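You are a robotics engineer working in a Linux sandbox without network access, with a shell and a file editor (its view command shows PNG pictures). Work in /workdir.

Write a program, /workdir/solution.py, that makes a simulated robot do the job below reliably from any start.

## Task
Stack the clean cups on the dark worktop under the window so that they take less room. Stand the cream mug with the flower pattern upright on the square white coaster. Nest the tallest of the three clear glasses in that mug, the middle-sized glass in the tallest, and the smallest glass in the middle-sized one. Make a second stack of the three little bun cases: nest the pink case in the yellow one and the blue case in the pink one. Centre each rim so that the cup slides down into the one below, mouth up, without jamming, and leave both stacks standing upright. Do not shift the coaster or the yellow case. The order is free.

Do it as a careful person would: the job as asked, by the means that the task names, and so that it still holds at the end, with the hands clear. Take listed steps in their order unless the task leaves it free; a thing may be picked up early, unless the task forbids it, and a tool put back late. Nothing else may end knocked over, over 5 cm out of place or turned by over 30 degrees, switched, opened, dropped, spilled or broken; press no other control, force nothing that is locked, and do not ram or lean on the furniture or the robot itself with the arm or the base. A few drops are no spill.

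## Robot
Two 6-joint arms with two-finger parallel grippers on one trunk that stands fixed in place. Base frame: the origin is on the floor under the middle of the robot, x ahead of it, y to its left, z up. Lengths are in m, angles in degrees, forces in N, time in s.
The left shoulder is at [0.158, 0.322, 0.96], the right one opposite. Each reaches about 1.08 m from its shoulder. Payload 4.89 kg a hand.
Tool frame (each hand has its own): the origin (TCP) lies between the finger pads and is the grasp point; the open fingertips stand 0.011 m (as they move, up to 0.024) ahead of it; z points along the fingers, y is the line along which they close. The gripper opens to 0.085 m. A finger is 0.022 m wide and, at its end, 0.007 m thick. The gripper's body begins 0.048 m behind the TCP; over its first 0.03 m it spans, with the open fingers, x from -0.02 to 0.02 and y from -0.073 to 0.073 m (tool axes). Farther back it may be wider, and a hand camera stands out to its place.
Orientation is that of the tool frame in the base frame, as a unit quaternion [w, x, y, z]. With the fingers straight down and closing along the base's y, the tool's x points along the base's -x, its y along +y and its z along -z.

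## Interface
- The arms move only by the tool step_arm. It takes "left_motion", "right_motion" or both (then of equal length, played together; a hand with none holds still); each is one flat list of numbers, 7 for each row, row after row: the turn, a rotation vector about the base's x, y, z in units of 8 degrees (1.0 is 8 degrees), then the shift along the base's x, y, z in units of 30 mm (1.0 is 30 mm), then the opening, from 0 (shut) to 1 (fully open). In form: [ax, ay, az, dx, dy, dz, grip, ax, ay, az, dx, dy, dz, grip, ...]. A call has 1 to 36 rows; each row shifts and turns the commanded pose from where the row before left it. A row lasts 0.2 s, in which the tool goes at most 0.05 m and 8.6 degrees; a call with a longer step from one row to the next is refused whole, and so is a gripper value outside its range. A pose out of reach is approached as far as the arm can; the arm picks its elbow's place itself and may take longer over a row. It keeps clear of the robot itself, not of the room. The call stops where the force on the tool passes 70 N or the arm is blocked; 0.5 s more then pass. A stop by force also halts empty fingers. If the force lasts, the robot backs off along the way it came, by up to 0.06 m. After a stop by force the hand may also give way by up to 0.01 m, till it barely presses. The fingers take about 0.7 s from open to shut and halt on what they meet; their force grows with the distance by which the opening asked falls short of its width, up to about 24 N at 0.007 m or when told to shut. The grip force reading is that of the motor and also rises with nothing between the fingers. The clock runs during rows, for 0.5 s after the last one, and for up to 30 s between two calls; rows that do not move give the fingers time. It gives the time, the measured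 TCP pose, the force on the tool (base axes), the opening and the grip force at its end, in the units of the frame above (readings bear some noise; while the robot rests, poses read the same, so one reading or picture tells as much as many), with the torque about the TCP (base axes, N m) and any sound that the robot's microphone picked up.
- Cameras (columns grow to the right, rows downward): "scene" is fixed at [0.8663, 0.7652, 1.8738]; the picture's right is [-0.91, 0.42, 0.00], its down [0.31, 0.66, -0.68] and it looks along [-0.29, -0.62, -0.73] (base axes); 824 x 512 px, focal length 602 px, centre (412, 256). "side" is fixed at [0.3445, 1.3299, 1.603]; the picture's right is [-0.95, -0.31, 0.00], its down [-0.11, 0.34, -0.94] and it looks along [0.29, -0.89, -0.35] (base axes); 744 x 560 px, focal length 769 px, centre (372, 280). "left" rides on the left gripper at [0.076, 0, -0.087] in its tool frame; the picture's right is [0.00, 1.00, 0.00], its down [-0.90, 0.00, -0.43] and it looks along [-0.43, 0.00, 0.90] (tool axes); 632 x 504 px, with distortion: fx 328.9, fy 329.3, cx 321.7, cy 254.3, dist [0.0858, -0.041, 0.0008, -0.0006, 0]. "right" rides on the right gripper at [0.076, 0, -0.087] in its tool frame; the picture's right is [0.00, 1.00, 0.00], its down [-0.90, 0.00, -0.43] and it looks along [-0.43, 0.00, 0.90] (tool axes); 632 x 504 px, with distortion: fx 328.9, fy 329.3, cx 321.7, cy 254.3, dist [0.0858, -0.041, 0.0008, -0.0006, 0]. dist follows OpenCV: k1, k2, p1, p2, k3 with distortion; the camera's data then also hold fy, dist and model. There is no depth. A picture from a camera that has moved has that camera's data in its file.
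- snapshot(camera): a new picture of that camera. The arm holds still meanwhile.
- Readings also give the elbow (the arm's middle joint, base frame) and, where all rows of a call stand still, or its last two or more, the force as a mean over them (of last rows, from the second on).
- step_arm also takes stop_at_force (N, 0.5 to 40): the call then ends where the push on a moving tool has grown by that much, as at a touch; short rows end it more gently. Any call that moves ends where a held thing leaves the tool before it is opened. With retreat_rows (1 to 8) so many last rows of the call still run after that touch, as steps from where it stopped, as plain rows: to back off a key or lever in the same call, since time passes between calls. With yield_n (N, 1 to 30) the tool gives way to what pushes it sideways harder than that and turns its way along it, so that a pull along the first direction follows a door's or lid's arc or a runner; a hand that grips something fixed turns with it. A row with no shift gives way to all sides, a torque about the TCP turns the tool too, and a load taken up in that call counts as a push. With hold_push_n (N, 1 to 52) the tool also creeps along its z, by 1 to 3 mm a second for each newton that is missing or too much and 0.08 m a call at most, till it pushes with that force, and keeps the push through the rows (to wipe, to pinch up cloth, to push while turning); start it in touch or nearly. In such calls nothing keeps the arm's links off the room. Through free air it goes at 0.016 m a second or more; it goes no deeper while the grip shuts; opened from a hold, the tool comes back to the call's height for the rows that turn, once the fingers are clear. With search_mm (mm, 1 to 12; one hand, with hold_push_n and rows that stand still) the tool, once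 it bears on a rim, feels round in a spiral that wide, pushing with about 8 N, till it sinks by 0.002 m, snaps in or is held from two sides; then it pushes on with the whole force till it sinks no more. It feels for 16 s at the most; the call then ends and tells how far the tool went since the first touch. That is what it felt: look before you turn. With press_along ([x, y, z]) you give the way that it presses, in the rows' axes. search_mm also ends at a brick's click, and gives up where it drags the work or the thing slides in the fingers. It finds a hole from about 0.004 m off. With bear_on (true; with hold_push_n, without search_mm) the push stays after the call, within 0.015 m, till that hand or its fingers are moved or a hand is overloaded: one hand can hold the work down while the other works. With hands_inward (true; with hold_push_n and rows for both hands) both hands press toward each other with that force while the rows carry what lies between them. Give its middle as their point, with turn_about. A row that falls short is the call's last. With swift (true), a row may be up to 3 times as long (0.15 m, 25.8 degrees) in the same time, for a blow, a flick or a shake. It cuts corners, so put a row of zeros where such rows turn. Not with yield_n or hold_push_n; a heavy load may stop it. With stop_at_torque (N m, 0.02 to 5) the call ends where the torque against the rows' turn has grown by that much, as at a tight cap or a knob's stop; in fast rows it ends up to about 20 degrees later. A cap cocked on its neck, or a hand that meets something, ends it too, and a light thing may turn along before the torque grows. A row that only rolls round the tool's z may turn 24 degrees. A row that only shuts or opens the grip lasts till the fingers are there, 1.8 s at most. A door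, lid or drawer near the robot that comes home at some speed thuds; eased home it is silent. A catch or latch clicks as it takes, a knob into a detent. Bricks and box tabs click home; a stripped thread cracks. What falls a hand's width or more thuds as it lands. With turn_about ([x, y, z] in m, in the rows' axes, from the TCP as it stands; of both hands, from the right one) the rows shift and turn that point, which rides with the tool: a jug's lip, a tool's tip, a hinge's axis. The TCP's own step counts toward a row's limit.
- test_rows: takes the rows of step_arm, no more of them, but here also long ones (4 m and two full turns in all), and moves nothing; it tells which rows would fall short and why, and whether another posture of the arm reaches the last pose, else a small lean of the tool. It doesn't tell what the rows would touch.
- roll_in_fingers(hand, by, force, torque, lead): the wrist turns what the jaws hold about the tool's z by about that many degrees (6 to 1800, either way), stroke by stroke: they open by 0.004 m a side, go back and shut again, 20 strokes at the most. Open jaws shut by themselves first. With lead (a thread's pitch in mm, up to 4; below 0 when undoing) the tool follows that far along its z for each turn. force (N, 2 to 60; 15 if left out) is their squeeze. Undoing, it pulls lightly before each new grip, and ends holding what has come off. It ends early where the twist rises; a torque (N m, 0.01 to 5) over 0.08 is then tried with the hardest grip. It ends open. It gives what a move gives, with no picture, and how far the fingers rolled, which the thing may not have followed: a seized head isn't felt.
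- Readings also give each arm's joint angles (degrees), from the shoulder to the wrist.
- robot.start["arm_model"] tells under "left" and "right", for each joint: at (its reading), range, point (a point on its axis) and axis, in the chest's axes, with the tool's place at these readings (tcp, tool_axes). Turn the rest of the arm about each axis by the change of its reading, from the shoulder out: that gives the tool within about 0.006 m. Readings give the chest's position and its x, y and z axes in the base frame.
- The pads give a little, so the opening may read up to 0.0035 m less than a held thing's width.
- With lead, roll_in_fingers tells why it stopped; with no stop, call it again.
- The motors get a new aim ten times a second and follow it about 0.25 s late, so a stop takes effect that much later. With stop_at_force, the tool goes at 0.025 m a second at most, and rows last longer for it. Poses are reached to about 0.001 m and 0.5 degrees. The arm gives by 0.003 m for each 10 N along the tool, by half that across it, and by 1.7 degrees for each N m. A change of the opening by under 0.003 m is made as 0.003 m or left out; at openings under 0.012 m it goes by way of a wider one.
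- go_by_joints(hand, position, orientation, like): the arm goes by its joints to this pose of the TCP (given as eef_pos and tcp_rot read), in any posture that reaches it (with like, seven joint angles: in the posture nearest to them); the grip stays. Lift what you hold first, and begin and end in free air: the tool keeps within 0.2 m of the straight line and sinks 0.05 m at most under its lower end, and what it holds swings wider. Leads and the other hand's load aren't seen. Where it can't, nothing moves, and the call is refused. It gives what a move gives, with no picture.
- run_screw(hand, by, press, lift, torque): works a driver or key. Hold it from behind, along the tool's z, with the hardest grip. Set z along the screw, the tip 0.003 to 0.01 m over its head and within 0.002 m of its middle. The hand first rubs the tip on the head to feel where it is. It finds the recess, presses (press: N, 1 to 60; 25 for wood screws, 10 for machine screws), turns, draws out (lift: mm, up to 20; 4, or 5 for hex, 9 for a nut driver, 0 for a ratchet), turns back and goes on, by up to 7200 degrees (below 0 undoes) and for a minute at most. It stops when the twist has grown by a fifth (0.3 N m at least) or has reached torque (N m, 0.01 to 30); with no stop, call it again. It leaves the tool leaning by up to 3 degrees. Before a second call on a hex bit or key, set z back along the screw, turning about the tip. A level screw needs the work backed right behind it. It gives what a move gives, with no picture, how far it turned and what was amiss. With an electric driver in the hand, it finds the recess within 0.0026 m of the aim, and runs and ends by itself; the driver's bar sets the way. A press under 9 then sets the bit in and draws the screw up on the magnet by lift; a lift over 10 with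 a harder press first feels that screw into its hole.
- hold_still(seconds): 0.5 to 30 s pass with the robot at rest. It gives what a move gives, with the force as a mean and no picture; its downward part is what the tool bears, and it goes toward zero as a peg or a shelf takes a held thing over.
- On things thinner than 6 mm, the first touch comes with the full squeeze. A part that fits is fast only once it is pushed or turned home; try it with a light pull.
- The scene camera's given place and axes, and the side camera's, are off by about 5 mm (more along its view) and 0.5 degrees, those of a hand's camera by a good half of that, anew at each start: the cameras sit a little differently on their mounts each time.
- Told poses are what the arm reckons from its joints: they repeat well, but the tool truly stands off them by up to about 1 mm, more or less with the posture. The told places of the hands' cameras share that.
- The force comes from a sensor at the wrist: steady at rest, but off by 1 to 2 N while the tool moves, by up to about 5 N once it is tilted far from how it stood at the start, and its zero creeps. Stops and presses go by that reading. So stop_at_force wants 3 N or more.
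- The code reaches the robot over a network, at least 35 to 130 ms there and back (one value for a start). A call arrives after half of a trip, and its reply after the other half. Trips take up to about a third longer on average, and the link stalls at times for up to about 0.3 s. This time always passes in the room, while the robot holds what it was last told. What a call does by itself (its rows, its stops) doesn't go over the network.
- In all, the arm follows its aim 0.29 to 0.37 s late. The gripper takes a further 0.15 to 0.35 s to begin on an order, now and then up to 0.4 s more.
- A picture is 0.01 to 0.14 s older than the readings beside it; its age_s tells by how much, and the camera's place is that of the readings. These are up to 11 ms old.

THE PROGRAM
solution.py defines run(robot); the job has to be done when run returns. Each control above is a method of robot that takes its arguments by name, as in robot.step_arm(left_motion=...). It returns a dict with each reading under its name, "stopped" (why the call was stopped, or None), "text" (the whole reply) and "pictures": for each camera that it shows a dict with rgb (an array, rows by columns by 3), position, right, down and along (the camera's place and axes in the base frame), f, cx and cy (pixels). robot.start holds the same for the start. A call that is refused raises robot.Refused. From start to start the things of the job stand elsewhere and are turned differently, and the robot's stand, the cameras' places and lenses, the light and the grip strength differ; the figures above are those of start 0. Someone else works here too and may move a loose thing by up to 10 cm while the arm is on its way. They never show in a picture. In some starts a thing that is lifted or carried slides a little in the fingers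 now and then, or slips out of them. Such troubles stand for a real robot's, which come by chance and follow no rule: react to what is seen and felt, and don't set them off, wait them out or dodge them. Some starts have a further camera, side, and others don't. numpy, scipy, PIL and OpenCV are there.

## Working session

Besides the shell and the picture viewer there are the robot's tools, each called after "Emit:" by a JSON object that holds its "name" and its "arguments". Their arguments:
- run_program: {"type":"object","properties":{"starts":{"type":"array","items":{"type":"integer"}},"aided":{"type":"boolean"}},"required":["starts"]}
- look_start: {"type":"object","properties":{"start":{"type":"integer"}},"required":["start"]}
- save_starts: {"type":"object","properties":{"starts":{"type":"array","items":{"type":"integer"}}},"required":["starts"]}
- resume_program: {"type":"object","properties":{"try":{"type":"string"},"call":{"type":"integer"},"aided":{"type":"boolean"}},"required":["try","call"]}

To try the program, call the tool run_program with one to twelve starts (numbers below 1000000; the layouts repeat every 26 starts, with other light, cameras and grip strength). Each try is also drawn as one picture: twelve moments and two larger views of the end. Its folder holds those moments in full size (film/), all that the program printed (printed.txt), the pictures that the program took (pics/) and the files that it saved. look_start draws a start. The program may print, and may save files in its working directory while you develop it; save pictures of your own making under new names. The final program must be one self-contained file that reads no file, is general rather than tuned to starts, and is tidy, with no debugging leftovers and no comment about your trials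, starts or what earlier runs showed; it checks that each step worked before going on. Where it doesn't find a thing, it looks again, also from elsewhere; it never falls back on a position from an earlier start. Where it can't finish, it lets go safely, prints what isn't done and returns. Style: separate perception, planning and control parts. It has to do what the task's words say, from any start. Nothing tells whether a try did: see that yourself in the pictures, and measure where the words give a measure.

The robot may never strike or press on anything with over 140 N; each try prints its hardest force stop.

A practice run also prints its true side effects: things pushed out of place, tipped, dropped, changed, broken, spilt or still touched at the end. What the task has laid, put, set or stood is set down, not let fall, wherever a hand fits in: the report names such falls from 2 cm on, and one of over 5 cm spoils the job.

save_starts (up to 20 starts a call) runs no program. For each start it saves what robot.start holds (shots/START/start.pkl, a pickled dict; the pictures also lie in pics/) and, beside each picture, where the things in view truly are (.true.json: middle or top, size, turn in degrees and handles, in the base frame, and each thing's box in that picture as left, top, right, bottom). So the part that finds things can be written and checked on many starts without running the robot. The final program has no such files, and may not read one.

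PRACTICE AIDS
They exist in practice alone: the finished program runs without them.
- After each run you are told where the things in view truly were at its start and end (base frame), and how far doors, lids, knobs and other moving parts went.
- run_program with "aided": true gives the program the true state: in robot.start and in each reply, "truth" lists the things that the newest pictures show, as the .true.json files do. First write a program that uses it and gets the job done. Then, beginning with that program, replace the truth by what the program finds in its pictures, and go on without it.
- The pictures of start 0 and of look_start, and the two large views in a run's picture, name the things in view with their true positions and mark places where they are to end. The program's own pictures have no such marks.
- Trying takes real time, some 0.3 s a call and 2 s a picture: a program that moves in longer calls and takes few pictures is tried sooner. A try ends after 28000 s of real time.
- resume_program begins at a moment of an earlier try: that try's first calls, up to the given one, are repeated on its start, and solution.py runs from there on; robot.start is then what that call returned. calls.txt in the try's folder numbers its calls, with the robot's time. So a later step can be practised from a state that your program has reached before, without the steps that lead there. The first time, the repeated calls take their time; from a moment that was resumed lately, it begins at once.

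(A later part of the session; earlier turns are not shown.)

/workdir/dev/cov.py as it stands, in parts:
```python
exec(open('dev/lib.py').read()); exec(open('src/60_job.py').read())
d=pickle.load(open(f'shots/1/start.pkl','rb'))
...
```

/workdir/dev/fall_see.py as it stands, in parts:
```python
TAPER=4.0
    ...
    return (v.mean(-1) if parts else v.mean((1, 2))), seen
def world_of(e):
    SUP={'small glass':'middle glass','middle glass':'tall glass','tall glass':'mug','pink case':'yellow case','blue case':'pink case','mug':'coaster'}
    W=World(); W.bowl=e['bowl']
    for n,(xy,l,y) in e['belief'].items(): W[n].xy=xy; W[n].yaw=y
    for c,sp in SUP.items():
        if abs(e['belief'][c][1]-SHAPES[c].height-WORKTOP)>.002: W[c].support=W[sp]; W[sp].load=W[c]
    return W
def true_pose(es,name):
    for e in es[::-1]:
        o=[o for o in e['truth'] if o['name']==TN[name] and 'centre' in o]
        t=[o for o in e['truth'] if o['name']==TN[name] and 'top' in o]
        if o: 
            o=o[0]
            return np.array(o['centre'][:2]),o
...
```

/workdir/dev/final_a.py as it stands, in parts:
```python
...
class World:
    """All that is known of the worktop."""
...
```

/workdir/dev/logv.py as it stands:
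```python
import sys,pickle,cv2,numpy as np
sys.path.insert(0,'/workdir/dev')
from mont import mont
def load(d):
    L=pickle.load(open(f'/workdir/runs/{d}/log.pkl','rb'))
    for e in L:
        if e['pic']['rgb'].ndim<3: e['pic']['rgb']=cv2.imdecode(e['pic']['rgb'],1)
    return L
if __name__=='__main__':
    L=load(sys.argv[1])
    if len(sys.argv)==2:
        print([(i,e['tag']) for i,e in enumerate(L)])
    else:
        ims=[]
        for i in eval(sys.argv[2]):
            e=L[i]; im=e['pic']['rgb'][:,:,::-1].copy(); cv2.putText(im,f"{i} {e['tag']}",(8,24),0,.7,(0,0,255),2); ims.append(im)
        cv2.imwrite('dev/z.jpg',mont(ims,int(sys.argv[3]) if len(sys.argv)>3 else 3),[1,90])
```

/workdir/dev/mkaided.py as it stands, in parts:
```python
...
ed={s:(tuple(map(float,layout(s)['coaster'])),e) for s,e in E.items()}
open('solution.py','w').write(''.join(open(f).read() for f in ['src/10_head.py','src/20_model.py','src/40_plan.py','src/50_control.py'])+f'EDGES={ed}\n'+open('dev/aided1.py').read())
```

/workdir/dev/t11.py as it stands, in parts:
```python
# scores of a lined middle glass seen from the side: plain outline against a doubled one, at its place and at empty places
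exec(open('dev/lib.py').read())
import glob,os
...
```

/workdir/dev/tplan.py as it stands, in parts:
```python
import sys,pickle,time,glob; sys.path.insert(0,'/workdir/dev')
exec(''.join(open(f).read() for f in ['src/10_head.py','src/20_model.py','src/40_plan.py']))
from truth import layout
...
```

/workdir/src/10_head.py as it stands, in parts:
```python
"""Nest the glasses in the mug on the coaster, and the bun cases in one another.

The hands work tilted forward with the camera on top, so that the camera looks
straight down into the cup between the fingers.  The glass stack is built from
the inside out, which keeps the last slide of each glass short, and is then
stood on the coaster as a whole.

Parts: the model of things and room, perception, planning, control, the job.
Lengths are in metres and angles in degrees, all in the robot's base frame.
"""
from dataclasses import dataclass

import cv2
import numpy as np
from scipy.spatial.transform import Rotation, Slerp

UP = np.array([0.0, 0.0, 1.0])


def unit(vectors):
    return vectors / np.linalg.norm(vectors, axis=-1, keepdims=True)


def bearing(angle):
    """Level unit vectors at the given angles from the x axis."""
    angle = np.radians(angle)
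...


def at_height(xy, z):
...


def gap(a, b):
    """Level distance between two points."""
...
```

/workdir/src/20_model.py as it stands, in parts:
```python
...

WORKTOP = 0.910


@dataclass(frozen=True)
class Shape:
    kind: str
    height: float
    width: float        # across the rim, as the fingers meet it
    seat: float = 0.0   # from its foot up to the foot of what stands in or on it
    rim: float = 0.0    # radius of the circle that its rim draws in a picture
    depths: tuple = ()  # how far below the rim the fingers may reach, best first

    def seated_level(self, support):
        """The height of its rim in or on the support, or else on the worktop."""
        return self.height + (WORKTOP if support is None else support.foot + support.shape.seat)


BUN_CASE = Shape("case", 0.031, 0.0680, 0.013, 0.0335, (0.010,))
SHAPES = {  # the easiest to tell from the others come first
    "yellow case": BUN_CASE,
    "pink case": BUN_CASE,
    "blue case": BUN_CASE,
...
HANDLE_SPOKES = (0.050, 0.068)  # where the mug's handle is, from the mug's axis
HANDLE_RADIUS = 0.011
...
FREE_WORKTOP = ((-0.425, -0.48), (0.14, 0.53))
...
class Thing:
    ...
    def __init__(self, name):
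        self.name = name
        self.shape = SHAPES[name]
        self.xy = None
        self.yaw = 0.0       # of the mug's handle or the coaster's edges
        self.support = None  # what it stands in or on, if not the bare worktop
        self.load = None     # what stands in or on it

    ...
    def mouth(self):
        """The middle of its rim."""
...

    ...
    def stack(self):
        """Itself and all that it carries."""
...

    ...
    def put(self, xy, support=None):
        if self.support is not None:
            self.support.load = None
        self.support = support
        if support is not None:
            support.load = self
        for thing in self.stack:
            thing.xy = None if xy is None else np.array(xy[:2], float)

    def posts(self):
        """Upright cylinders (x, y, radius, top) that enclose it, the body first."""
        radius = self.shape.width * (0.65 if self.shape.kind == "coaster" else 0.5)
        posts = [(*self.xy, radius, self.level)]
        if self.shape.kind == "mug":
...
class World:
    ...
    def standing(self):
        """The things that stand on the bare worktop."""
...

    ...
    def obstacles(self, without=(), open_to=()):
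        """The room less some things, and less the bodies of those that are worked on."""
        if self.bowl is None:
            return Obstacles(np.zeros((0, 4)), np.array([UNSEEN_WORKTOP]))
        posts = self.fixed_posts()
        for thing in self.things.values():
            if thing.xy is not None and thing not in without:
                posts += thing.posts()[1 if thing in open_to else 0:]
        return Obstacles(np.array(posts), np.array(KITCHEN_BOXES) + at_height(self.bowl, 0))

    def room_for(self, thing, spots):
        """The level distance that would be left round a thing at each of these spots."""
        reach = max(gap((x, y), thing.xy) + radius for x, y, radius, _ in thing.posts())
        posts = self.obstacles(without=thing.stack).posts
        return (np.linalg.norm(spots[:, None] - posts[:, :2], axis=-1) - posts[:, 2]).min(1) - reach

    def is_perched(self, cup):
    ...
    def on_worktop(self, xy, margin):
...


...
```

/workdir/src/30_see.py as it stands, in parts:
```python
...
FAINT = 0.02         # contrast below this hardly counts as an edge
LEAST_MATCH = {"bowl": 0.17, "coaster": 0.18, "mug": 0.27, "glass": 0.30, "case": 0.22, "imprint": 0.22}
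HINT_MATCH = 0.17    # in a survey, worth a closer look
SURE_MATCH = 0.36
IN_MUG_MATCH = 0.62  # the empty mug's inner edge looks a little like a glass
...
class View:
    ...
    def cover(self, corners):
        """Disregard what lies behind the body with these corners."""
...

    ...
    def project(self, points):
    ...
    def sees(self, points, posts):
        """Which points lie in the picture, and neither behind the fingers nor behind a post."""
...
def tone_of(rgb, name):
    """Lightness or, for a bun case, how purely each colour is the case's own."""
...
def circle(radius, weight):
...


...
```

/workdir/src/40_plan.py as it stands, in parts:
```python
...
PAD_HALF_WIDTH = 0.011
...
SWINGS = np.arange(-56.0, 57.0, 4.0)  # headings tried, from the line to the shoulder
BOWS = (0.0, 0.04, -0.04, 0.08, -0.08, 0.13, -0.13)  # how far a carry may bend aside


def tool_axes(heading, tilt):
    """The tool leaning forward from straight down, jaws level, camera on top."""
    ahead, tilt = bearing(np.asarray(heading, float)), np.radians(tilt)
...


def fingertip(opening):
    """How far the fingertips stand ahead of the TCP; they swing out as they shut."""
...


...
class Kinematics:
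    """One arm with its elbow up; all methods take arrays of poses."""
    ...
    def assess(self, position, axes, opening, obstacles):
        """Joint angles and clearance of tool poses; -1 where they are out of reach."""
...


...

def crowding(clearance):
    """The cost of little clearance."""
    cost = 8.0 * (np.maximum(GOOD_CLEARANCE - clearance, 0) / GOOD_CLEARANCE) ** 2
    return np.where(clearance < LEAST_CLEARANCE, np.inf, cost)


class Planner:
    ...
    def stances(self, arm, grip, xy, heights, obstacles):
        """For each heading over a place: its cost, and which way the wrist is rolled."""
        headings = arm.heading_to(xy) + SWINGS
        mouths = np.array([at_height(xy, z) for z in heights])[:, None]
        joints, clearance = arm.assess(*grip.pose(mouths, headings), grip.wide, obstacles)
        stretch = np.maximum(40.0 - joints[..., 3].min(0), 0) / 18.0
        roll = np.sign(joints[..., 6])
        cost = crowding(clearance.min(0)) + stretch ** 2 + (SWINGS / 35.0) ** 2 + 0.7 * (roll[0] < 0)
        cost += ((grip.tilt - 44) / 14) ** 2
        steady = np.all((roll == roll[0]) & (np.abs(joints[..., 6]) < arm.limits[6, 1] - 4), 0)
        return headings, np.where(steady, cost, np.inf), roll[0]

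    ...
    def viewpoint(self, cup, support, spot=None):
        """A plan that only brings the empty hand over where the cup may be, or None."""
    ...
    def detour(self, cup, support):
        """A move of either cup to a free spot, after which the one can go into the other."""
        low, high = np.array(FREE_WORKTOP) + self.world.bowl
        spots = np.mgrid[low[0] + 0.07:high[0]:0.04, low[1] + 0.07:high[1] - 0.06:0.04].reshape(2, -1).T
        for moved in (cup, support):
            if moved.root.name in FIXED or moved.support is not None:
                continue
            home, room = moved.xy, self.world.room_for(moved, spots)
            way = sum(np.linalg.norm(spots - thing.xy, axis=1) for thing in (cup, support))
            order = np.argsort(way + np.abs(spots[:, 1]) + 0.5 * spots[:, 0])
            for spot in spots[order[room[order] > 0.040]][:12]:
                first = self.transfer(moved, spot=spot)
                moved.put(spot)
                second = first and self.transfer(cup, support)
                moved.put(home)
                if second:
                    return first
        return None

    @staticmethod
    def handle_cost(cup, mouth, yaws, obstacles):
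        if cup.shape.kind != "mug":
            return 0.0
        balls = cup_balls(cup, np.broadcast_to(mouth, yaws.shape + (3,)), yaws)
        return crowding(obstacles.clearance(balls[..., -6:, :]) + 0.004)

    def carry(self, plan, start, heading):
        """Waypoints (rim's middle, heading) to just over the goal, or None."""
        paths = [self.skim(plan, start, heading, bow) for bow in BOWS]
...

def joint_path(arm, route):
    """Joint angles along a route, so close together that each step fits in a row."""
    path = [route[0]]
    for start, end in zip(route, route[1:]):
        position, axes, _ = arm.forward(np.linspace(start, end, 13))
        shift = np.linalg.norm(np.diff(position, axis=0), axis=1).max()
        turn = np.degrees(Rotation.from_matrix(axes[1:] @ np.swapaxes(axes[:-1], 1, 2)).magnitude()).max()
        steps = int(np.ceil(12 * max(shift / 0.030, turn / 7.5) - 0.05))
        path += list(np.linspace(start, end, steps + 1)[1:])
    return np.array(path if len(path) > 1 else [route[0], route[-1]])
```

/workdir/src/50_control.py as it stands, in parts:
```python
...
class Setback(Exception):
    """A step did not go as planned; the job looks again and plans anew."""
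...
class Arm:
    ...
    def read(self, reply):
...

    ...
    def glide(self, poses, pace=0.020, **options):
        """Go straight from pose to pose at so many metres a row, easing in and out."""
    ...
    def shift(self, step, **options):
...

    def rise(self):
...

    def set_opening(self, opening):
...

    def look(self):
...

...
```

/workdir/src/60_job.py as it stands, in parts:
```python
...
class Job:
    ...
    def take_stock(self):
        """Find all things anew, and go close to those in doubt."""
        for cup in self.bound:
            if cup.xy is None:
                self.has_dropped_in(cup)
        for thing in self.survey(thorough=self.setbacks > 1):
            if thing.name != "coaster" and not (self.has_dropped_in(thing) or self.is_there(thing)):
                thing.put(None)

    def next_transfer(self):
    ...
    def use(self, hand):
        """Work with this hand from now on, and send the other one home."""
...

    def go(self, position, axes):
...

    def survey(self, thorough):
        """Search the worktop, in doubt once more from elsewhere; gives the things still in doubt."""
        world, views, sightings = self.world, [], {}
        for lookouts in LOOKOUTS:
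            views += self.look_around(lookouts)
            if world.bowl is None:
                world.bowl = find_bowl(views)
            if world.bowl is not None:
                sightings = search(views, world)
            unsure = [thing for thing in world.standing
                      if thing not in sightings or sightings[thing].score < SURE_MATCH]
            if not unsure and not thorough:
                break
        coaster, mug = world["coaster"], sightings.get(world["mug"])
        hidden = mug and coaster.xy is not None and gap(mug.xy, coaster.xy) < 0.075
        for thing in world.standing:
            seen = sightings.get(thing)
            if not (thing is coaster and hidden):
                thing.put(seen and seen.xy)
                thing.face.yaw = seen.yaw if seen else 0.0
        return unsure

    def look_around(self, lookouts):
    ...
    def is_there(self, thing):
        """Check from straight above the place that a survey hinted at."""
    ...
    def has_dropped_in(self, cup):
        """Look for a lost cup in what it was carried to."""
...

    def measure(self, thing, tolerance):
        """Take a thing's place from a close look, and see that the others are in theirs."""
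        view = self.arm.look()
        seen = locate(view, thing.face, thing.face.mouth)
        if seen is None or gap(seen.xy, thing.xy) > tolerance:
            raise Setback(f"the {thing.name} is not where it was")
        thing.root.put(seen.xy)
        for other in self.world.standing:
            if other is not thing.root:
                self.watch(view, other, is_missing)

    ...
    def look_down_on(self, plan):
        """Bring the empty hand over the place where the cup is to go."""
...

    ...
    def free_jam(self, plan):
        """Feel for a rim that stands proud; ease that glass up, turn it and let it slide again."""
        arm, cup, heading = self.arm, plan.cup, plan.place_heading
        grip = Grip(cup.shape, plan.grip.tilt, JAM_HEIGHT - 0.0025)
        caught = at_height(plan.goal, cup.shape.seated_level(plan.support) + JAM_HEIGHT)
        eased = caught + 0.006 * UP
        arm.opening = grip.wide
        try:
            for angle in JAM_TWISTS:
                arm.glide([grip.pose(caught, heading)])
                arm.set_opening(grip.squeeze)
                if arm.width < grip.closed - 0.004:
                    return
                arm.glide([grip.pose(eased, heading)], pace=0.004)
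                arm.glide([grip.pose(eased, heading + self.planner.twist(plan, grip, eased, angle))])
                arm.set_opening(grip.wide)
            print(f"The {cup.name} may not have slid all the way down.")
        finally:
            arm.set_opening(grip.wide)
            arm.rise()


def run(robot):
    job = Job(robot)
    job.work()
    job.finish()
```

View /workdir/dev/z.jpg

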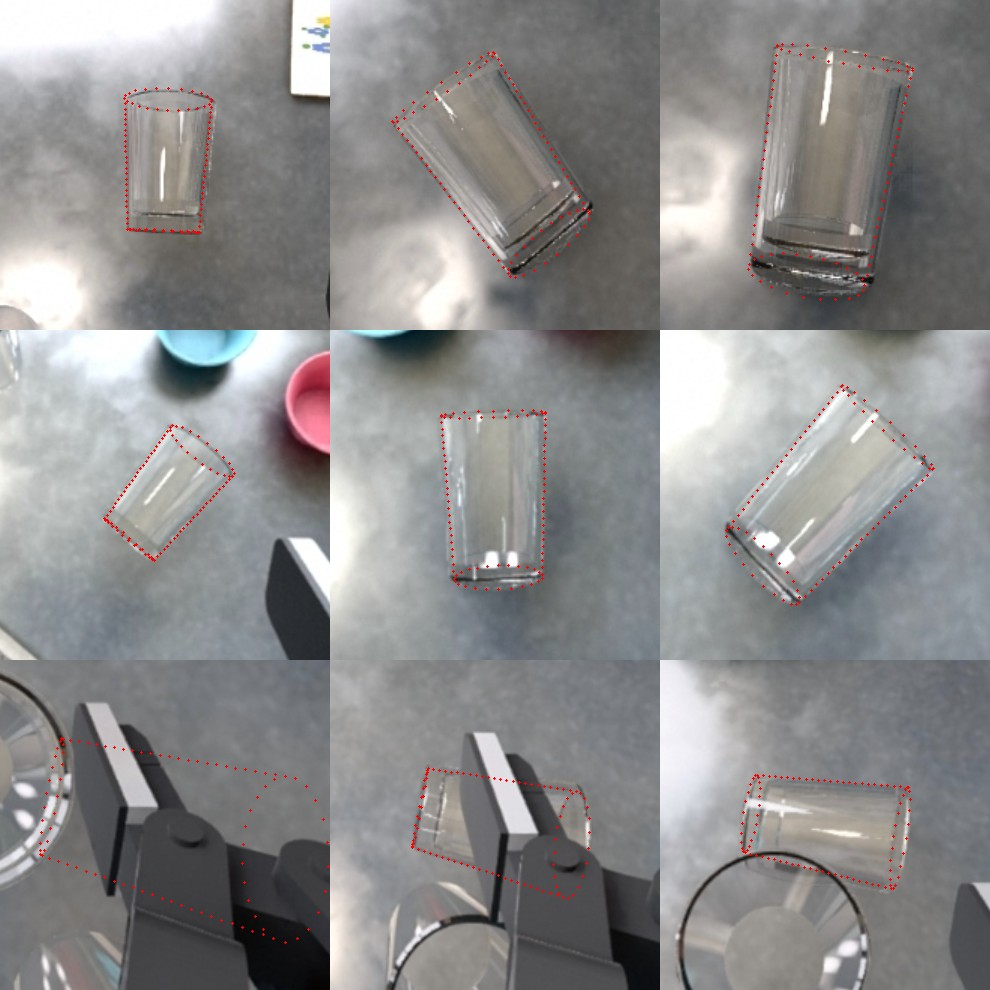

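```bash
cd /workdir; python - <<'EOF'
def sub(f,a,b,n=1):
    s=open(f).read(); assert s.count(a)==n,(f,a,s.count(a)); open(f,'w').write(s.replace(a,b))
M,S,P,C,J=['src/'+x for x in('20_model.py','30_see.py','40_plan.py','50_control.py','60_job.py')]
# ---- model
sub(M,"""        return self.height + (WORKTOP if support is None else support.foot + support.shape.seat)
""","""        return self.height + (WORKTOP if support is None else support.foot + support.shape.seat)

    def lying(self, poses):
        \"\"\"For a glass on its side at poses (x, y, yaw): its middle, and the way to its mouth.\"\"\"
        middles = poses * [1, 1, 0] + (WORKTOP + (self.width - TAPER * self.height) / 2) * UP
        return middles, unit(bearing(poses[..., 2]) + TAPER * UP)
""")
sub(M,"WORKTOP = 0.910\n","WORKTOP = 0.910\nTAPER = 0.07  # the slope of a glass's wall\n")
sub(M,"""        self.xy = None
        self.yaw = 0.0       # of the mug's handle or the coaster's edges
""","""        self.xy = None       # None unless it is known to stand upright
        self.yaw = 0.0       # of the mug's handle or the coaster's edges
        self.last_xy = None  # where it was last known to be
        self.fallen = None   # its pose (x, y, yaw) while it lies on its side
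""")
sub(M,"""            thing.xy = None if xy is None else np.array(xy[:2], float)

    def posts(self):
        \"\"\"Upright cylinders (x, y, radius, top) that enclose it, the body first.\"\"\"
        radius = self.shape.width * (0.65 if self.shape.kind == "coaster" else 0.5)
""","""            thing.xy = thing.fallen = None
            if xy is not None:
                thing.xy = thing.last_xy = np.array(xy[:2], float)

    def posts(self):
        \"\"\"Upright cylinders (x, y, radius, top) that enclose it, the body first.\"\"\"
        radius = self.shape.width * (0.65 if self.shape.kind == "coaster" else 0.5)
        if self.fallen is not None:
            middle, axis = self.shape.lying(self.fallen)
            return [(*(middle + share * self.shape.height * axis)[:2], 1.15 * radius, WORKTOP + 2 * radius)
                    for share in (-0.35, 0.0, 0.35)]
        if self.xy is None:
            return []
""")
sub(M,"""            if thing.xy is not None and thing not in without:
""","""            if thing not in without:
""")
sub(M,"""        \"\"\"The level distance that would be left round a thing at each of these spots.\"\"\"
        reach = max(gap((x, y), thing.xy) + radius for x, y, radius, _ in thing.posts())
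        posts = self.obstacles(without=thing.stack).posts
        return (np.linalg.norm(spots[:, None] - posts[:, :2], axis=-1) - posts[:, 2]).min(1) - reach
""","""        \"\"\"The level distance that would be left round a cup at each of these spots.\"\"\"
        reach = HANDLE_SPOKES[-1] + HANDLE_RADIUS if cup.shape.kind == "mug" else cup.shape.width / 2
        posts = self.obstacles(without=cup.stack).posts
        return (np.linalg.norm(spots[:, None] - posts[:, :2], axis=-1) - posts[:, 2]).min(1) - reach

    def spots_near(self, xy, reach, step, margin):
        \"\"\"A grid of places round a point, as far as they lie so far inside the free worktop.\"\"\"
        offsets = np.mgrid[-reach:reach + step / 2:step, -reach:reach + step / 2:step].reshape(2, -1).T
        spots = xy + offsets[np.linalg.norm(offsets, axis=1) <= reach]
        return spots[self.on_worktop(spots, margin)]
""")
sub(M,"def room_for(self, thing, spots):","def room_for(self, cup, spots):")
# ---- perception
s=open(S).read().rstrip('\n')+'''


def lying_lines(shape, poses, eye):
    """Points along the sides, rim, floor and foot of a glass on its side, as seen from the eye."""
    middles, axes = (part[:, None].astype(np.float32) for part in shape.lying(poses))
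    aside = unit(np.cross(axes, middles - eye.astype(np.float32)))
    facing = np.cross(axes, aside)
    below_rim = np.linspace(0, shape.height, 11, dtype=np.float32)[:, None]
    across, up, _ = bearing(np.linspace(0, 360, 11, dtype=np.float32)).T[..., None]
    ring = across * aside + up * facing
    lines = [(below_rim, aside), (below_rim, -aside),
             (0.0, ring), (shape.height - shape.seat, ring), (shape.height, ring)]
    return np.stack([middles + (shape.height / 2 - depth) * axes + (shape.width / 2 - TAPER * depth - 0.001) * way
                     for depth, way in lines], 1)


def grain_of(view, blur):
    """For each pixel, how clearly a line runs there and which way, as a doubled angle."""
    down, right = np.gradient(cv2.GaussianBlur(tone_of(view.rgb, None), (0, 0), 0.8))
    weight = view.open_to_room / (right ** 2 + down ** 2 + (0.6 * FAINT) ** 2)
    return cv2.GaussianBlur(np.dstack([down ** 2 - right ** 2, -2 * right * down]) * weight[..., None], (0, 0), blur)


def match_lying(views, shape, spots, yaws, posts, blur):
    """For each spot and yaw, how well all the lines of a glass on its side show in the views."""
    total, count = np.zeros((len(spots), len(yaws), 5)), np.zeros(len(spots))
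    for view in views:
        grain = grain_of(view, blur)
        seen = view.sees(shape.lying(np.pad(spots, ((0, 0), (0, 1))))[0], posts)
        count += seen
        for index, yaw in enumerate(yaws if seen.any() else ()):
            poses = np.pad(spots[seen], ((0, 0), (0, 1)), constant_values=yaw)
            pixels = view.project(lying_lines(shape, poses, view.position))
            x, y = np.moveaxis(unit(np.diff(pixels, axis=2) + 1e-6), -1, 0)
            between = (pixels[:, :, 1:] + pixels[:, :, :-1]).reshape(len(poses), -1, 2) / 2
            found = cv2.remap(grain, between, None, cv2.INTER_LINEAR).reshape(*x.shape, 2)
            total[seen, index] += (found[..., 0] * (x * x - y * y) + found[..., 1] * 2 * x * y).mean(-1)
    means = total / (count[:, None, None] + (len(views) > 1) + 1e-6)
    return np.sqrt(np.maximum(means, 0)).mean(-1) ** 2


def hints_of_fall(views, glass, world):
    """The three likeliest places for a lost glass to lie, near where it was last known."""
    spots = world.spots_near(glass.last_xy, 0.26, 0.006, 0.01)
    spots = spots[world.room_for(glass, spots) > -0.015]
    posts = world.obstacles(without=glass.stack).posts
    scores = match_lying(views, glass.shape, spots, np.arange(0.0, 360.0, 12.0), posts, 2.0).max(1)
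    for _ in range(3):
        hint = spots[np.argmax(scores)]
        scores[np.linalg.norm(spots - hint, axis=1) < 0.04] = -1
        yield hint


def locate_fallen(view, views, glass, xy, world):
    """The pose of a glass that a close view shows lying about here, or None; the other views help."""
    spots, yaws = world.spots_near(xy, 0.014, 0.0015, 0.0), np.arange(0.0, 360.0, 3.0)
    posts = world.obstacles(without=glass.stack).posts
    close, far = (match_lying(some, glass.shape, spots, yaws, posts, 1.0) for some in ([view], views))
    spot, yaw = np.unravel_index(np.argmax(close + 1.5 * far), close.shape)
    return np.append(spots[spot], yaws[yaw]) if close[spot, yaw] >= LEAST_MATCH["fallen"] else None
'''
open(S,'w').write(s+'\n\n')
sub(S,'''LEAST_MATCH = {"bowl": 0.17, "coaster": 0.18, "mug": 0.27, "glass": 0.30, "case": 0.22, "imprint": 0.22}
''','''LEAST_MATCH = {"bowl": 0.17, "coaster": 0.18, "mug": 0.27, "glass": 0.30, "case": 0.22,
               "imprint": 0.22, "fallen": 0.18}
''')
EOF
tail -c 200 src/30_see.py | cat -A | tail -4; head -3 src/40_plan.py
cat > dev/t12.py <<'EOF'
exec(open('dev/lib.py').read())
s=open('dev/fall_see.py').read(); exec(s[s.index('def world_of'):])
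for d,name in (('019_start6','middle glass'),('019_start12','small glass'),('019_start20','middle glass')):
    L=load(d); es=[e for e in L if e['tag'].startswith('fallen')]; ab=[e for e in L if e['tag'].startswith('above')]
    if d=='019_start20': es=[e for e in L[26:42] if e['tag'].startswith('survey')]; ab=[e for e in L[26:42] if not e['tag'].startswith('survey')][2:3]
    W=world_of(es[0]); g=W[name]; xy,o=true_pose(es,name); print(d,o['centre'])
    g.put(xy+[.05,0]); g.put(None); vs=[view(e,e['err']) for e in es]; posts=W.obstacles(without=g.stack).posts
    t=time.time(); H=list(hints_of_fall(vs,g,W)); print(' t',time.time()-t,[(h,match_lying(vs,g.shape,h[None],np.arange(0,360,12.),posts,2.).max().round(3)) for h in H])
    for e in ab:
        v=view(e,e['err']); t=time.time(); p=locate_fallen(v,vs,g,H[0],W); t=time.time()-t
        sp=W.spots_near(xy,.014,.0015,0); ys=np.arange(0,360,3.); c=match_lying([v],g.shape,sp,ys,posts,1.); f=match_lying(vs,g.shape,sp,ys,posts,1.)
        same=np.cos(np.radians(ys-p[2]))>0; b=c+1.5*f
        e_=W.spots_near(xy,.13,.004,.02); e_=e_[(np.linalg.norm(e_-xy,axis=1)>.09)&(W.room_for(g,e_)>-.015)]
        print('  ',p,'t%.1f'%t,'close %.2f/%.2f far %.2f/%.2f both %.2f/%.2f'%tuple(a[:,m].max() for a in(c,f,b) for m in(same,~same)),'empty %.2f'%match_lying([v],g.shape,e_,ys[::2],posts,1.).max())
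EOF
python dev/t12.py
```

```text
    spot, yaw = np.unravel_index(np.argmax(close + 1.5 * far), close.shape)$
    return np.append(spots[spot], yaws[yaw]) if close[spot, yaw] >= LEAST_MATCH["fallen"] else None$
$
$
# ======================================================================
# Planning: reach, clearance and the choice of grips and paths
# ======================================================================
019_start6 [0.884, 0.071, 0.935]
 t 6.078468084335327 [(array([0.884, 0.069]), np.float64(0.226)), (array([1.16 , 0.033]), np.float64(0.167)), (array([0.986, 0.291]), np.float64(0.152))]
   [  0.8865   0.0715 354.    ] t2.5 close 0.44/0.27 far 0.33/0.17 both 0.93/0.47 empty 0.25
   [  0.885    0.0715 354.    ] t2.5 close 0.38/0.31 far 0.33/0.17 both 0.86/0.56 empty 0.18
   [  0.885    0.0715 354.    ] t2.5 close 0.40/0.28 far 0.33/0.17 both 0.90/0.53 empty 0.22
019_start12 [0.86, -0.188, 0.932]
 t 3.9410970211029053 [(array([ 0.86 , -0.184]), np.float64(0.176)), (array([ 1.13 , -0.268]), np.float64(0.125)), (array([ 0.92 , -0.142]), np.float64(0.121))]
   [  0.861   -0.1875 357.    ] t2.0 close 0.35/0.23 far 0.25/0.12 both 0.71/0.39 empty 0.30
   [  0.861  -0.186 357.   ] t1.9 close 0.32/0.20 far 0.25/0.12 both 0.69/0.38 empty 0.24
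   [  0.8595  -0.186  357.    ] t1.9 close 0.32/0.22 far 0.25/0.12 both 0.65/0.39 empty 0.22
019_start20 [0.898, -0.078, 0.935]
 t 5.0326738357543945 [(array([ 1.162, -0.026]), np.float64(0.17)), (array([ 0.898, -0.08 ]), np.float64(0.156)), (array([ 0.766, -0.248]), np.float64(0.108))]Traceback (most recent call last):
  File "/workdir/dev/t12.py", line 12, in <module>
    same=np.cos(np.radians(ys-p[2]))>0; b=c+1.5*f
                              ~^^^
TypeError: 'NoneType' object is not subscriptable
```

```bash
cd /workdir; python - <<'EOF'
def sub(f,a,b,n=1):
    s=open(f).read(); assert s.count(a)==n,(f,a,s.count(a)); open(f,'w').write(s.replace(a,b))
S='src/30_see.py'
s=open(S).read(); s=s[:s.index('def lying_lines')]+'''def lying_lines(shape, poses, eye):
    """Points along the sides, rim, floor and foot of a glass on its side, as seen from the eye."""
    middles, axes = (part[:, None].astype(np.float32) for part in shape.lying(poses))
    aside = unit(np.cross(axes, middles - eye.astype(np.float32)))
    depths = np.linspace(0, shape.height, 11, dtype=np.float32)[:, None]
    cosines, sines, _ = bearing(np.linspace(0, 360, 11, dtype=np.float32)).T[..., None]
    ring = cosines * aside + sines * np.cross(axes, aside)
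    lines = ((depths, aside), (depths, -aside),
             (0.0, ring), (shape.height - shape.seat, ring), (shape.height, ring))
    rims, radius = middles + shape.height / 2 * axes, shape.width / 2 - 0.001
    return np.stack([rims - depth * axes + (radius - TAPER * depth) * way for depth, way in lines], 1)


def grain_of(view, blur):
    """For each pixel, how clearly a line runs there and which way, as a doubled angle."""
    down, right = np.gradient(cv2.GaussianBlur(tone_of(view.rgb, None), (0, 0), 0.8))
    grain = np.dstack([down ** 2 - right ** 2, -2 * right * down])
    weight = view.open_to_room / (right ** 2 + down ** 2 + (0.6 * FAINT) ** 2)
    return cv2.GaussianBlur(grain * weight[..., None], (0, 0), blur)


def match_lying(views, glass, world, spots, yaws, blur):
    """For each spot and yaw, how well all the lines of a glass on its side show in the views."""
    total, count = np.zeros((len(spots), len(yaws), 5)), np.zeros(len(spots))
    places = np.pad(spots, ((0, 0), (0, 1)))
    for view in views:
        for x, y, radius, top in world.obstacles(without=[*glass.stack, world["coaster"]]).posts:
            view.cover(np.vstack([circle(radius, z) for z in (WORKTOP, top)]) + [x, y, 0])
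        grain, seen = grain_of(view, blur), view.sees(glass.shape.lying(places)[0], ())
        count += seen
        for index, yaw in enumerate(yaws if seen.any() else ()):
            pixels = view.project(lying_lines(glass.shape, places[seen] + [0, 0, yaw], view.position))
            x, y = np.moveaxis(unit(np.diff(pixels, axis=2) + 1e-6), -1, 0)
            between = (pixels[:, :, 1:] + pixels[:, :, :-1]).reshape(len(pixels), -1, 2) / 2
            found = cv2.remap(grain, between, None, cv2.INTER_LINEAR).reshape(*x.shape, 2)
            total[seen, index] += (found[..., 0] * (x * x - y * y) + found[..., 1] * 2 * x * y).mean(-1)
    means = total / (count[:, None, None] + (1.0 if len(views) > 1 else 1e-6))
    return np.exp(np.log(np.maximum(means, 0) + 0.02).mean(-1)) - 0.02


def hints_of_fall(views, glass, world):
    """The three likeliest places for a lost glass to lie, round where it was last known."""
    spots = world.spots_near(glass.last_xy, 0.26, 0.006, 0.01)
    scores = match_lying(views, glass, world, spots, np.arange(0.0, 360.0, 12.0), 2.0).max(1)
    for _ in range(3):
        hint = spots[np.argmax(scores)]
        scores[np.linalg.norm(spots - hint, axis=1) < 0.04] = -1
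        yield hint


def locate_fallen(view, views, glass, world, xy):
    """The pose of a glass that the close view and the others show lying about here, or None."""
    spots, yaws = world.spots_near(xy, 0.014, 0.0015, 0.0), np.arange(0.0, 360.0, 3.0)
    scores = sum(share * match_lying(some, glass, world, spots, yaws, 1.0)
                 for share, some in ((0.4, [view]), (0.6, views)))
    spot, yaw = np.unravel_index(np.argmax(scores), scores.shape)
    return np.append(spots[spot], yaws[yaw]) if scores[spot, yaw] >= LEAST_MATCH["fallen"] else None


'''
open(S,'w').write(s)
EOF
cat > dev/t12.py <<'EOF'
exec(open('dev/lib.py').read())
s=open('dev/fall_see.py').read(); exec(s[s.index('def world_of'):])
for d,name in (('019_start6','middle glass'),('019_start12','small glass'),('019_start20','middle glass')):
    L=load(d); es=[e for e in L if e['tag'].startswith('fallen')]; ab=[e for e in L if e['tag'].startswith('above')]
    if d=='019_start20': es=[e for e in L[26:42] if e['tag'].startswith('survey')]; ab=[e for e in L[26:42] if not e['tag'].startswith('survey')][2:3]
    W=world_of(es[0]); g=W[name]; xy,o=true_pose(es,name); print(d,o['centre'])
    g.put(xy+[.05,0]); g.put(None); vs=[view(e,e['err']) for e in es]
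    t=time.time(); H=list(hints_of_fall(vs,g,W)); print(' t',time.time()-t,[(h,float(match_lying(vs,g,W,h[None],np.arange(0,360,12.),2.).max().round(3))) for h in H])
    for e in ab[-1:]:
        v=view(e,e['err']); t=time.time(); p=locate_fallen(v,vs,g,W,xy); t=time.time()-t
        sp=W.spots_near(xy,.014,.0015,0); ys=np.arange(0,360,3.); c=match_lying([v],g,W,sp,ys,1.); f=match_lying(vs,g,W,sp,ys,1.)
        b=.4*c+.6*f; same=np.cos(np.radians(ys-ys[b.max(0).argmax()]))>0
        e_=W.spots_near(xy,.15,.003,.02); e_=e_[(np.linalg.norm(e_-xy,axis=1)>.09)]; ec=match_lying([v],g,W,e_,ys[::2],1.); ef=match_lying(vs,g,W,e_,ys[::2],1.)
        print('  ',p,'t%.1f'%t,'close %.2f/%.2f far %.2f/%.2f both %.2f/%.2f'%tuple(a[:,m].max() for a in(c,f,b) for m in(same,~same)),'empty %.2f %.2f %.2f'%(ec.max(),ef.max(),(.4*ec+.6*ef).max()))
EOF
python dev/t12.py
```

```text
019_start6 [0.884, 0.071, 0.935]
 t 6.395347356796265 [(array([0.884, 0.069]), 0.217), (array([0.98 , 0.291]), 0.111), (array([ 0.938, -0.081]), 0.102)]
   [  0.885   0.072 354.   ] t2.3 close 0.39/0.27 far 0.33/0.15 both 0.35/0.19 empty 0.31 0.11 0.18
019_start12 [0.86, -0.188, 0.932]
 t 3.979403018951416 [(array([ 0.86 , -0.184]), 0.166), (array([ 1.13 , -0.274]), 0.087), (array([ 0.908, -0.19 ]), 0.087)]
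   [  0.8595  -0.187  357.    ] t1.8 close 0.30/0.19 far 0.24/0.11 both 0.24/0.13 empty 0.15 0.08 0.08
019_start20 [0.898, -0.078, 0.935]
 t 5.427997589111328 [(array([ 0.898, -0.08 ]), 0.143), (array([ 0.766, -0.032]), 0.079), (array([ 0.76, -0.2 ]), 0.076)]
   [  0.9005  -0.08   225.    ] t1.9 close 0.24/0.20 far 0.18/0.17 both 0.18/0.15 empty 0.24 0.08 0.10
```

```bash
cd /workdir; python - <<'EOF'
def sub(f,a,b,n=1):
    s=open(f).read(); assert s.count(a)==n,(f,a,s.count(a)); open(f,'w').write(s.replace(a,b))
M,S,P,C,J=['src/'+x for x in('20_model.py','30_see.py','40_plan.py','50_control.py','60_job.py')]
sub(M,"        self.last_xy = None  # where it was last known to be\n","")
sub(M,"""            thing.xy = thing.fallen = None
            if xy is not None:
                thing.xy = thing.last_xy = np.array(xy[:2], float)
""","""            thing.xy = None if xy is None else np.array(xy[:2], float)
            thing.fallen = None
""")
sub(M,'''    def spots_near(self, xy, reach, step, margin):
        """A grid of places round a point, as far as they lie so far inside the free worktop."""
        offsets = np.mgrid[-reach:reach + step / 2:step, -reach:reach + step / 2:step].reshape(2, -1).T
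        spots = xy + offsets[np.linalg.norm(offsets, axis=1) <= reach]
        return spots[self.on_worktop(spots, margin)]
''','''    def spots(self, step, margin, near=(0.0, 0.0), reach=np.inf):
        """A grid of places on the free worktop, or on the part of it near a point."""
        low, high = np.array(FREE_WORKTOP) + self.bowl + [[margin], [-margin]]
        spots = np.mgrid[low[0]:high[0]:step, low[1]:high[1]:step].reshape(2, -1).T
        return spots[np.linalg.norm(spots - near, axis=1) <= reach]
''')
sub(P,"""        low, high = np.array(FREE_WORKTOP) + self.world.bowl
        spots = np.mgrid[low[0] + 0.07:high[0]:0.04, low[1] + 0.07:high[1] - 0.06:0.04].reshape(2, -1).T
""","""        spots = self.world.spots(0.04, 0.07)
""")
sub(S,'''    """The three likeliest places for a lost glass to lie, round where it was last known."""
    spots = world.spots_near(glass.last_xy, 0.26, 0.006, 0.01)
''','''    """The three likeliest places for a lost glass to lie."""
    spots = world.spots(0.006, 0.02)
''')
sub(S,"world.spots_near(xy, 0.014, 0.0015, 0.0)","world.spots(0.0015, 0.0, xy, 0.014)")
sub(S,'"fallen": 0.18','"fallen": 0.15')
sub(P,"""BOWS = (0.0, 0.04, -0.04, 0.08, -0.08, 0.13, -0.13)  # how far a carry may bend aside
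""","""BOWS = (0.0, 0.04, -0.04, 0.08, -0.08, 0.13, -0.13)  # how far a carry may bend aside
SIDE_GRIP = 0.035        # how far from its rim a fallen glass is taken
SIDE_APPROACH = 0.070    # how far along the fingers the hand comes in to it
SIDE_LIFT = 0.018        # the room under its foot while it is turned upright
""")
sub(P,'''def crowding(clearance):
''','''@dataclass
class Righting:
    """Take a fallen glass by its sides, and turn it upright over a free spot."""
    arm: Kinematics
    spot: np.ndarray
    poses: list  # of the tool: before the grip, at the grip, then the turn in the air
    cost: float


def stretching(joints):
    """The cost of a nearly straight elbow, for series of poses along the first axis."""
    return (np.maximum(40.0 - joints[..., 3].min(0), 0) / 18.0) ** 2


def crowding(clearance):
''')
sub(P,"""        stretch = np.maximum(40.0 - joints[..., 3].min(0), 0) / 18.0
""","")
sub(P,"crowding(clearance.min(0)) + stretch ** 2 + (SWINGS","crowding(clearance.min(0)) + stretching(joints) + (SWINGS")
sub(P,'''    @staticmethod
    def handle_cost(''','''    def righting(self, glass):
        """The best way for either arm to stand a fallen glass up, or None."""
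        shape, yaw = glass.shape, glass.fallen[2]
        obstacles = self.world.obstacles(without=glass.stack)
        spots = self.world.spots(0.04, 0.05, glass.fallen[:2], 0.17)
        spots = spots[self.world.room_for(glass, spots) > 0.025]
        grips = [tool_axes(*lean) for tilt in range(22, 66, 7) for lean in ((yaw + 180, tilt), (yaw, -tilt))]
        options = []
        for swing in range(-90, 91, 30) if len(spots) else ():
            track, turns = righting_track(glass, spots, swing)
            way_up = (turns @ shape.lying(glass.fallen)[1])[2:-2, None, None]
            along = np.linspace(SIDE_GRIP - shape.height + shape.width / 2, SIDE_GRIP / 2, 3)[:, None]
            balls = np.insert(track[2:-2, :, None] + along * way_up, 3, shape.width / 2, -1)
            for_glass = obstacles.clearance(balls)[1:].min(0)
            for arm, grip in itertools.product(self.arms, grips):
                axes = (turns @ grip)[:, None]
                back = np.full((len(track), 1, 1), fingertip(shape.width) - PAD_HALF_WIDTH)
                back[[0, -1]] += SIDE_APPROACH
                positions = track - back * axes[..., 2]
                joints, clearance = arm.assess(positions, axes, shape.width + 0.016, obstacles)
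                cost = crowding(np.minimum(clearance.min(0), for_glass)) + stretching(joints)
                cost += (swing / 90) ** 2 + 8 * np.linalg.norm(spots - glass.fallen[:2], axis=1)
                cost[np.abs(np.diff(joints, axis=0)).max((0, 2)) > 30] = np.inf
                best = np.argmin(cost)
                if np.isfinite(cost[best]):
                    poses = list(zip(positions[:-2, best], axes[:-2, 0]))
                    options.append(Righting(arm, spots[best], poses, cost[best]))
        return min(options, key=lambda option: option.cost, default=None)

    @staticmethod
    def handle_cost(''')
sub(P,'''def joint_path(arm, route):
''','''def righting_track(glass, spots, swing):
    """Step by step, where the gripped point of a fallen glass is for each spot, and the glass's turn.

    It lies for two steps, turns in the air, swinging so far round the vertical, and stands for two.
    """
    middle, axis = glass.shape.lying(glass.fallen)
    gripped = middle + (glass.shape.height / 2 - SIDE_GRIP) * axis
    shares = np.pad(np.linspace(0, 1, 9), 2, "edge")[:, None]
    heights = WORKTOP + glass.shape.height - SIDE_GRIP + np.pad(np.full(9, SIDE_LIFT), 2)
    heights[:2] = gripped[2]
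    track = np.empty((len(shares), len(spots), 3))
    track[..., :2], track[..., 2] = gripped[:2] + shares[:, None] * (spots - gripped[:2]), heights[:, None]
    raising = Rotation.from_rotvec(shares * np.arccos(axis[2]) * unit(np.cross(axis, UP)))
    return track, (Rotation.from_rotvec(shares * np.radians(swing) * UP) * raising).as_matrix()


def joint_path(arm, route):
''')
sub('src/10_head.py',"from dataclasses import dataclass\n","import itertools\nfrom dataclasses import dataclass\n")
# ---- job
sub(J,"""        for thing in self.survey(thorough=self.setbacks > 1):
            if thing.name != "coaster" and not (self.has_dropped_in(thing) or self.is_there(thing)):
                thing.put(None)
""","""        views, unsure = self.survey(thorough=self.setbacks > 1)
        for thing in unsure:
            if thing.name != "coaster" and not (self.has_dropped_in(thing) or self.is_there(thing)):
                thing.put(None)
        for glass in self.world.standing[::-1]:
            if glass.shape.kind == "glass" and glass.xy is None and self.has_fallen(glass, views):
                self.stand_up(glass)
""")
sub(J,'''"""Find all things anew, and go close to those in doubt."""''','''"""Find all things anew, go close to those in doubt, and stand fallen glasses up."""''')
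sub(J,'''"""Search the worktop, in doubt once more from elsewhere; gives the things still in doubt."""''','''"""Search the worktop, in doubt once more from elsewhere; gives views and doubtful things."""''')
sub(J,"        return unsure\n","        return views, unsure\n")
sub(J,'''    def measure(self, thing, tolerance):
''','''    def has_fallen(self, glass, views):
        """Look from close by wherever the views hint that a lost glass lies on its side."""
        for hint in hints_of_fall(views, glass, self.world) if self.world.bowl is not None else ():
            plan = self.planner.viewpoint(glass, None, hint)
            if plan:
                self.look_down_on(plan)
                glass.fallen = locate_fallen(self.arm.look(), views, glass, self.world, hint)
                if glass.fallen is not None:
                    return True
        return False

    def measure(self, thing, tolerance):
''')
sub(J,'''            arm.set_opening(grip.wide)
            arm.rise()

''','''            arm.set_opening(grip.wide)
            arm.rise()

    def stand_up(self, glass):
        """Stand a fallen glass up if a hand can get at it, and see that its load is still in it."""
        plan = self.planner.righting(glass)
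        if plan is None:
            return
        self.use(plan.arm.hand)
        arm, inner, width = self.arm, glass.load, glass.shape.width - 2 * TAPER * SIDE_GRIP
        self.go(*plan.poses[0])
        arm.opening = wide = glass.shape.width + 0.016
        try:
            if arm.glide(plan.poses[1:2], touch=5.0):
                raise Setback(f"the fingers met something beside the fallen {glass.name}")
            arm.set_opening(width - 0.010)
            if abs(arm.width - width) > 0.007:
                raise Setback(f"the fingers did not close on the fallen {glass.name}")
            arm.glide(plan.poses[2:])
            arm.shift(-(SIDE_LIFT + 0.012) * UP, touch=3.0, pace=0.003)
        finally:
            arm.set_opening(wide)
            arm.shift(-SIDE_APPROACH * arm.axes[:, 2])
        glass.put(plan.spot)
        if not self.is_there(glass):
            raise Setback(f"the {glass.name} does not stand where it was put")
        if inner is not None:
            inner.put(None)
            if not self.has_dropped_in(inner):
                raise Setback(f"the {inner.name} has fallen out of the {glass.name}")

''')
EOF
sed -i 's/W.spots_near(xy,.014,.0015,0)/W.spots(.0015,0,xy,.014)/; s/W.spots_near(xy,.15,.003,.02)/W.spots(.006,.02,xy,.15)/; s/g.put(xy+\[.05,0\]); //' dev/t12.py; python dev/t12.py
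cat > dev/t13.py <<'EOF'
# offline: how often can a fallen glass be stood up, lying near the support
exec(open('dev/lib.py').read())
s=open('dev/fall_see.py').read(); exec(s[s.index('def world_of'):])
import glob,os
from multiprocessing import Pool
st=pickle.load(open(sorted(glob.glob('/workdir/shots/*/start.pkl'))[0],'rb')); arms=[Kinematics(st,h) for h in('left','right')]
def job(d):
    L=load(d); rs=np.random.RandomState(len(L)); out=[]
    for name,sup in(('small glass','middle glass'),('middle glass','tall glass'),('tall glass','mug')):
        e=[e for e in L if e['tag']=='lift:'+name][0]; W=world_of(e); g=W[name]; a=g.xy; b=W[sup].xy; g.put(None)
        for _ in range(2):
            while True:
                c=b+unit(a-b)*.09+rs.randn(2)*.05; g.fallen=np.array([*c,rs.rand()*360]); ps=np.array(g.posts())
                if W.on_worktop(c,.04) and W.room_for(g,ps[:,:2]).min()>0: break
            t=time.time(); p=Planner(W,arms).righting(g); out.append((name,g.fallen,W.room_for(g,ps[:,:2]).min(),p and p.cost,time.time()-t))
    return out
R=sum(Pool(2).map(job,[os.path.basename(d) for d in sorted(glob.glob('runs/016*'))]),[])
print(sum(r[3] is not None for r in R),len(R),'t',max(r[4] for r in R),'cost',np.percentile([r[3] for r in R if r[3]],[10,50,90]))
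for r in R:
    if r[3] is None: print(r[0],r[1].round(2),round(r[2],3))
EOF
python dev/t13.py
```

```text
019_start6 [0.884, 0.071, 0.935]
 t 9.15415644645691 [(array([0.8881, 0.0738]), 0.212), (array([ 0.9421, -0.0462]), 0.096), (array([0.9781, 0.2898]), 0.095)]
   [  0.8846   0.0718 354.    ] t2.3 close 0.41/0.28 far 0.33/0.15 both 0.35/0.19 empty 0.25 0.10 0.13
019_start12 [0.86, -0.188, 0.932]
 t 8.641822338104248 [(array([ 0.8587, -0.1854]), 0.142), (array([1.2127, 0.3546]), 0.089), (array([ 1.1287, -0.2754]), 0.084)]
   [  0.8597  -0.1859 357.    ] t1.7 close 0.32/0.21 far 0.24/0.11 both 0.26/0.13 empty 0.13 0.08 0.07
019_start20 [0.898, -0.078, 0.935]
 t 8.414501667022705 [(array([ 0.895 , -0.0796]), 0.134), (array([1.195 , 0.0704]), 0.09), (array([ 0.763 , -0.0376]), 0.078)]
   [  0.9005  -0.0801 225.    ] t1.8 close 0.24/0.21 far 0.18/0.17 both 0.18/0.15 empty 0.19 0.08 0.07
26 72 t 0.7337641716003418 cost [0.2996 2.2941 3.6408]
middle glass [  0.84   0.09 228.26] 0.009
middle glass [  0.84   0.11 253.03] 0.014
tall glass [  0.85   0.19 168.91] 0.006
middle glass [  0.81   0.1  347.57] 0.02
tall glass [ 0.88  0.17 49.63] 0.012
middle glass [ 0.76 -0.04 57.32] 0.025
middle glass [ 0.74 -0.05  9.88] 0.038
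tall glass [  0.92   0.16 317.23] 0.012
small glass [  0.75  -0.04 178.58] 0.003
middle glass [  0.78   0.12 197.06] 0.005
middle glass [ 0.83  0.13 86.51] 0.011
small glass [  0.89  -0.14 319.09] 0.042
small glass [  0.92  -0.09 345.06] 0.015
middle glass [  1.01  -0.05 138.78] 0.018
middle glass [  0.96  -0.11 112.96] 0.045
small glass [ 0.87 -0.04 70.  ] 0.009
small glass [ 0.77  0.06 11.28] 0.018
middle glass [  0.84   0.24 185.2 ] 0.017
middle glass [  0.91   0.25 228.26] 0.047
tall glass [ 0.77  0.22 34.67] 0.015
tall glass [ 0.77  0.2  45.42] 0.005
small glass [  0.8   -0.07 349.52] 0.002
small glass [  0.87  -0.06 333.25] 0.005
middle glass [  0.91   0.23 318.2 ] 0.031
tall glass [  0.87   0.31 334.58] 0.025
tall glass [  0.91   0.28 271.46] 0.012
small glass [ 0.89 -0.08 10.25] 0.014
middle glass [  0.78  -0.   343.04] 0.01
tall glass [  0.99   0.18 298.9 ] 0.007
tall glass [ 0.99  0.2  34.97] 0.017
small glass [ 0.76 -0.16  1.28] 0.04
small glass [  0.74  -0.12 109.55] 0.014
middle glass [  0.71   0.19 164.82] 0.012
small glass [  0.8    0.09 185.2 ] 0.026
middle glass [ 0.76  0.21 59.5 ] 0.007
tall glass [ 0.88  0.27 34.67] 0.017
tall glass [ 0.89  0.22 11.27] 0.02
small glass [  0.78  -0.17 315.84] 0.019
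small glass [ 0.82 -0.19  1.28] 0.014
middle glass [  0.75  -0.04 344.15] 0.047
tall glass [ 0.77  0.21 96.58] 0.002
tall glass [  0.79   0.15 122.62] 0.023
small glass [  0.89  -0.16 309.79] 0.019
middle glass [  0.8   -0.08 310.44] 0.007
tall glass [ 0.82  0.13 79.17] 0.01
tall glass [  0.82   0.08 336.08] 0.002
```

```bash
cd /workdir; cat > dev/t14.py <<'EOF'
exec(open('dev/lib.py').read())
s=open('dev/fall_see.py').read(); exec(s[s.index('def world_of'):])
import glob
st=pickle.load(open(sorted(glob.glob('/workdir/shots/*/start.pkl'))[0],'rb')); arms=[Kinematics(st,h) for h in('left','right')]
W=World(); W.bowl=np.array([1.15,-.13]); g=W['middle glass']
print(np.array(FREE_WORKTOP)+W.bowl)
for x in(.77,.85,.93):
  for y in(-.15,.0,.2):
    row=''
    for yaw in range(0,360,30):
        g.fallen=np.array([x,y,yaw]); p=Planner(W,arms).righting(g); row+='  -  ' if p is None else '%s%3.1f '%(p.arm.hand[0],min(p.cost,9.9))
    print(x,'%5.2f'%y,row)
EOF
python dev/t14.py
```

```text
[[ 0.725 -0.61 ]
 [ 1.29   0.4  ]]
0.77 -0.15   -    -    -  r0.7 r0.8 r1.2 r1.7 r1.7 r1.2 r0.8 r0.7 r1.5 
0.77  0.00   -    -  l0.8 l1.1 r0.8 r1.1 l1.9 l1.1 l0.8 r1.1 r0.8   -  
0.77  0.20   -  l1.0 l0.7 l0.8 l1.1 l1.6 l1.6 l1.1 l0.8 l0.7 l1.1   -  
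0.85 -0.15   -    -    -  l4.5 r0.8 r1.4 r2.2 r2.3 r1.5 r0.9   -    -  
0.85  0.00   -    -    -  l2.0 l2.4 r2.1 l2.5 l2.1 r2.4 r2.0   -    -  
0.85  0.20   -    -  l2.2 l0.8 l1.2 l2.0 l2.1 l1.3 l0.8 l1.8   -    -  
0.93 -0.15   -    -    -    -  r3.0 r2.6 r2.9 r2.9 r2.5 r2.5   -    -  
0.93  0.00   -    -    -  l4.3 l3.6 r3.4 l3.5 l3.4 r3.6 r4.3   -    -  
0.93  0.20   -    -    -  l2.5 l2.3 l2.7 l2.8 l2.4 l2.3   -    -    -  
```

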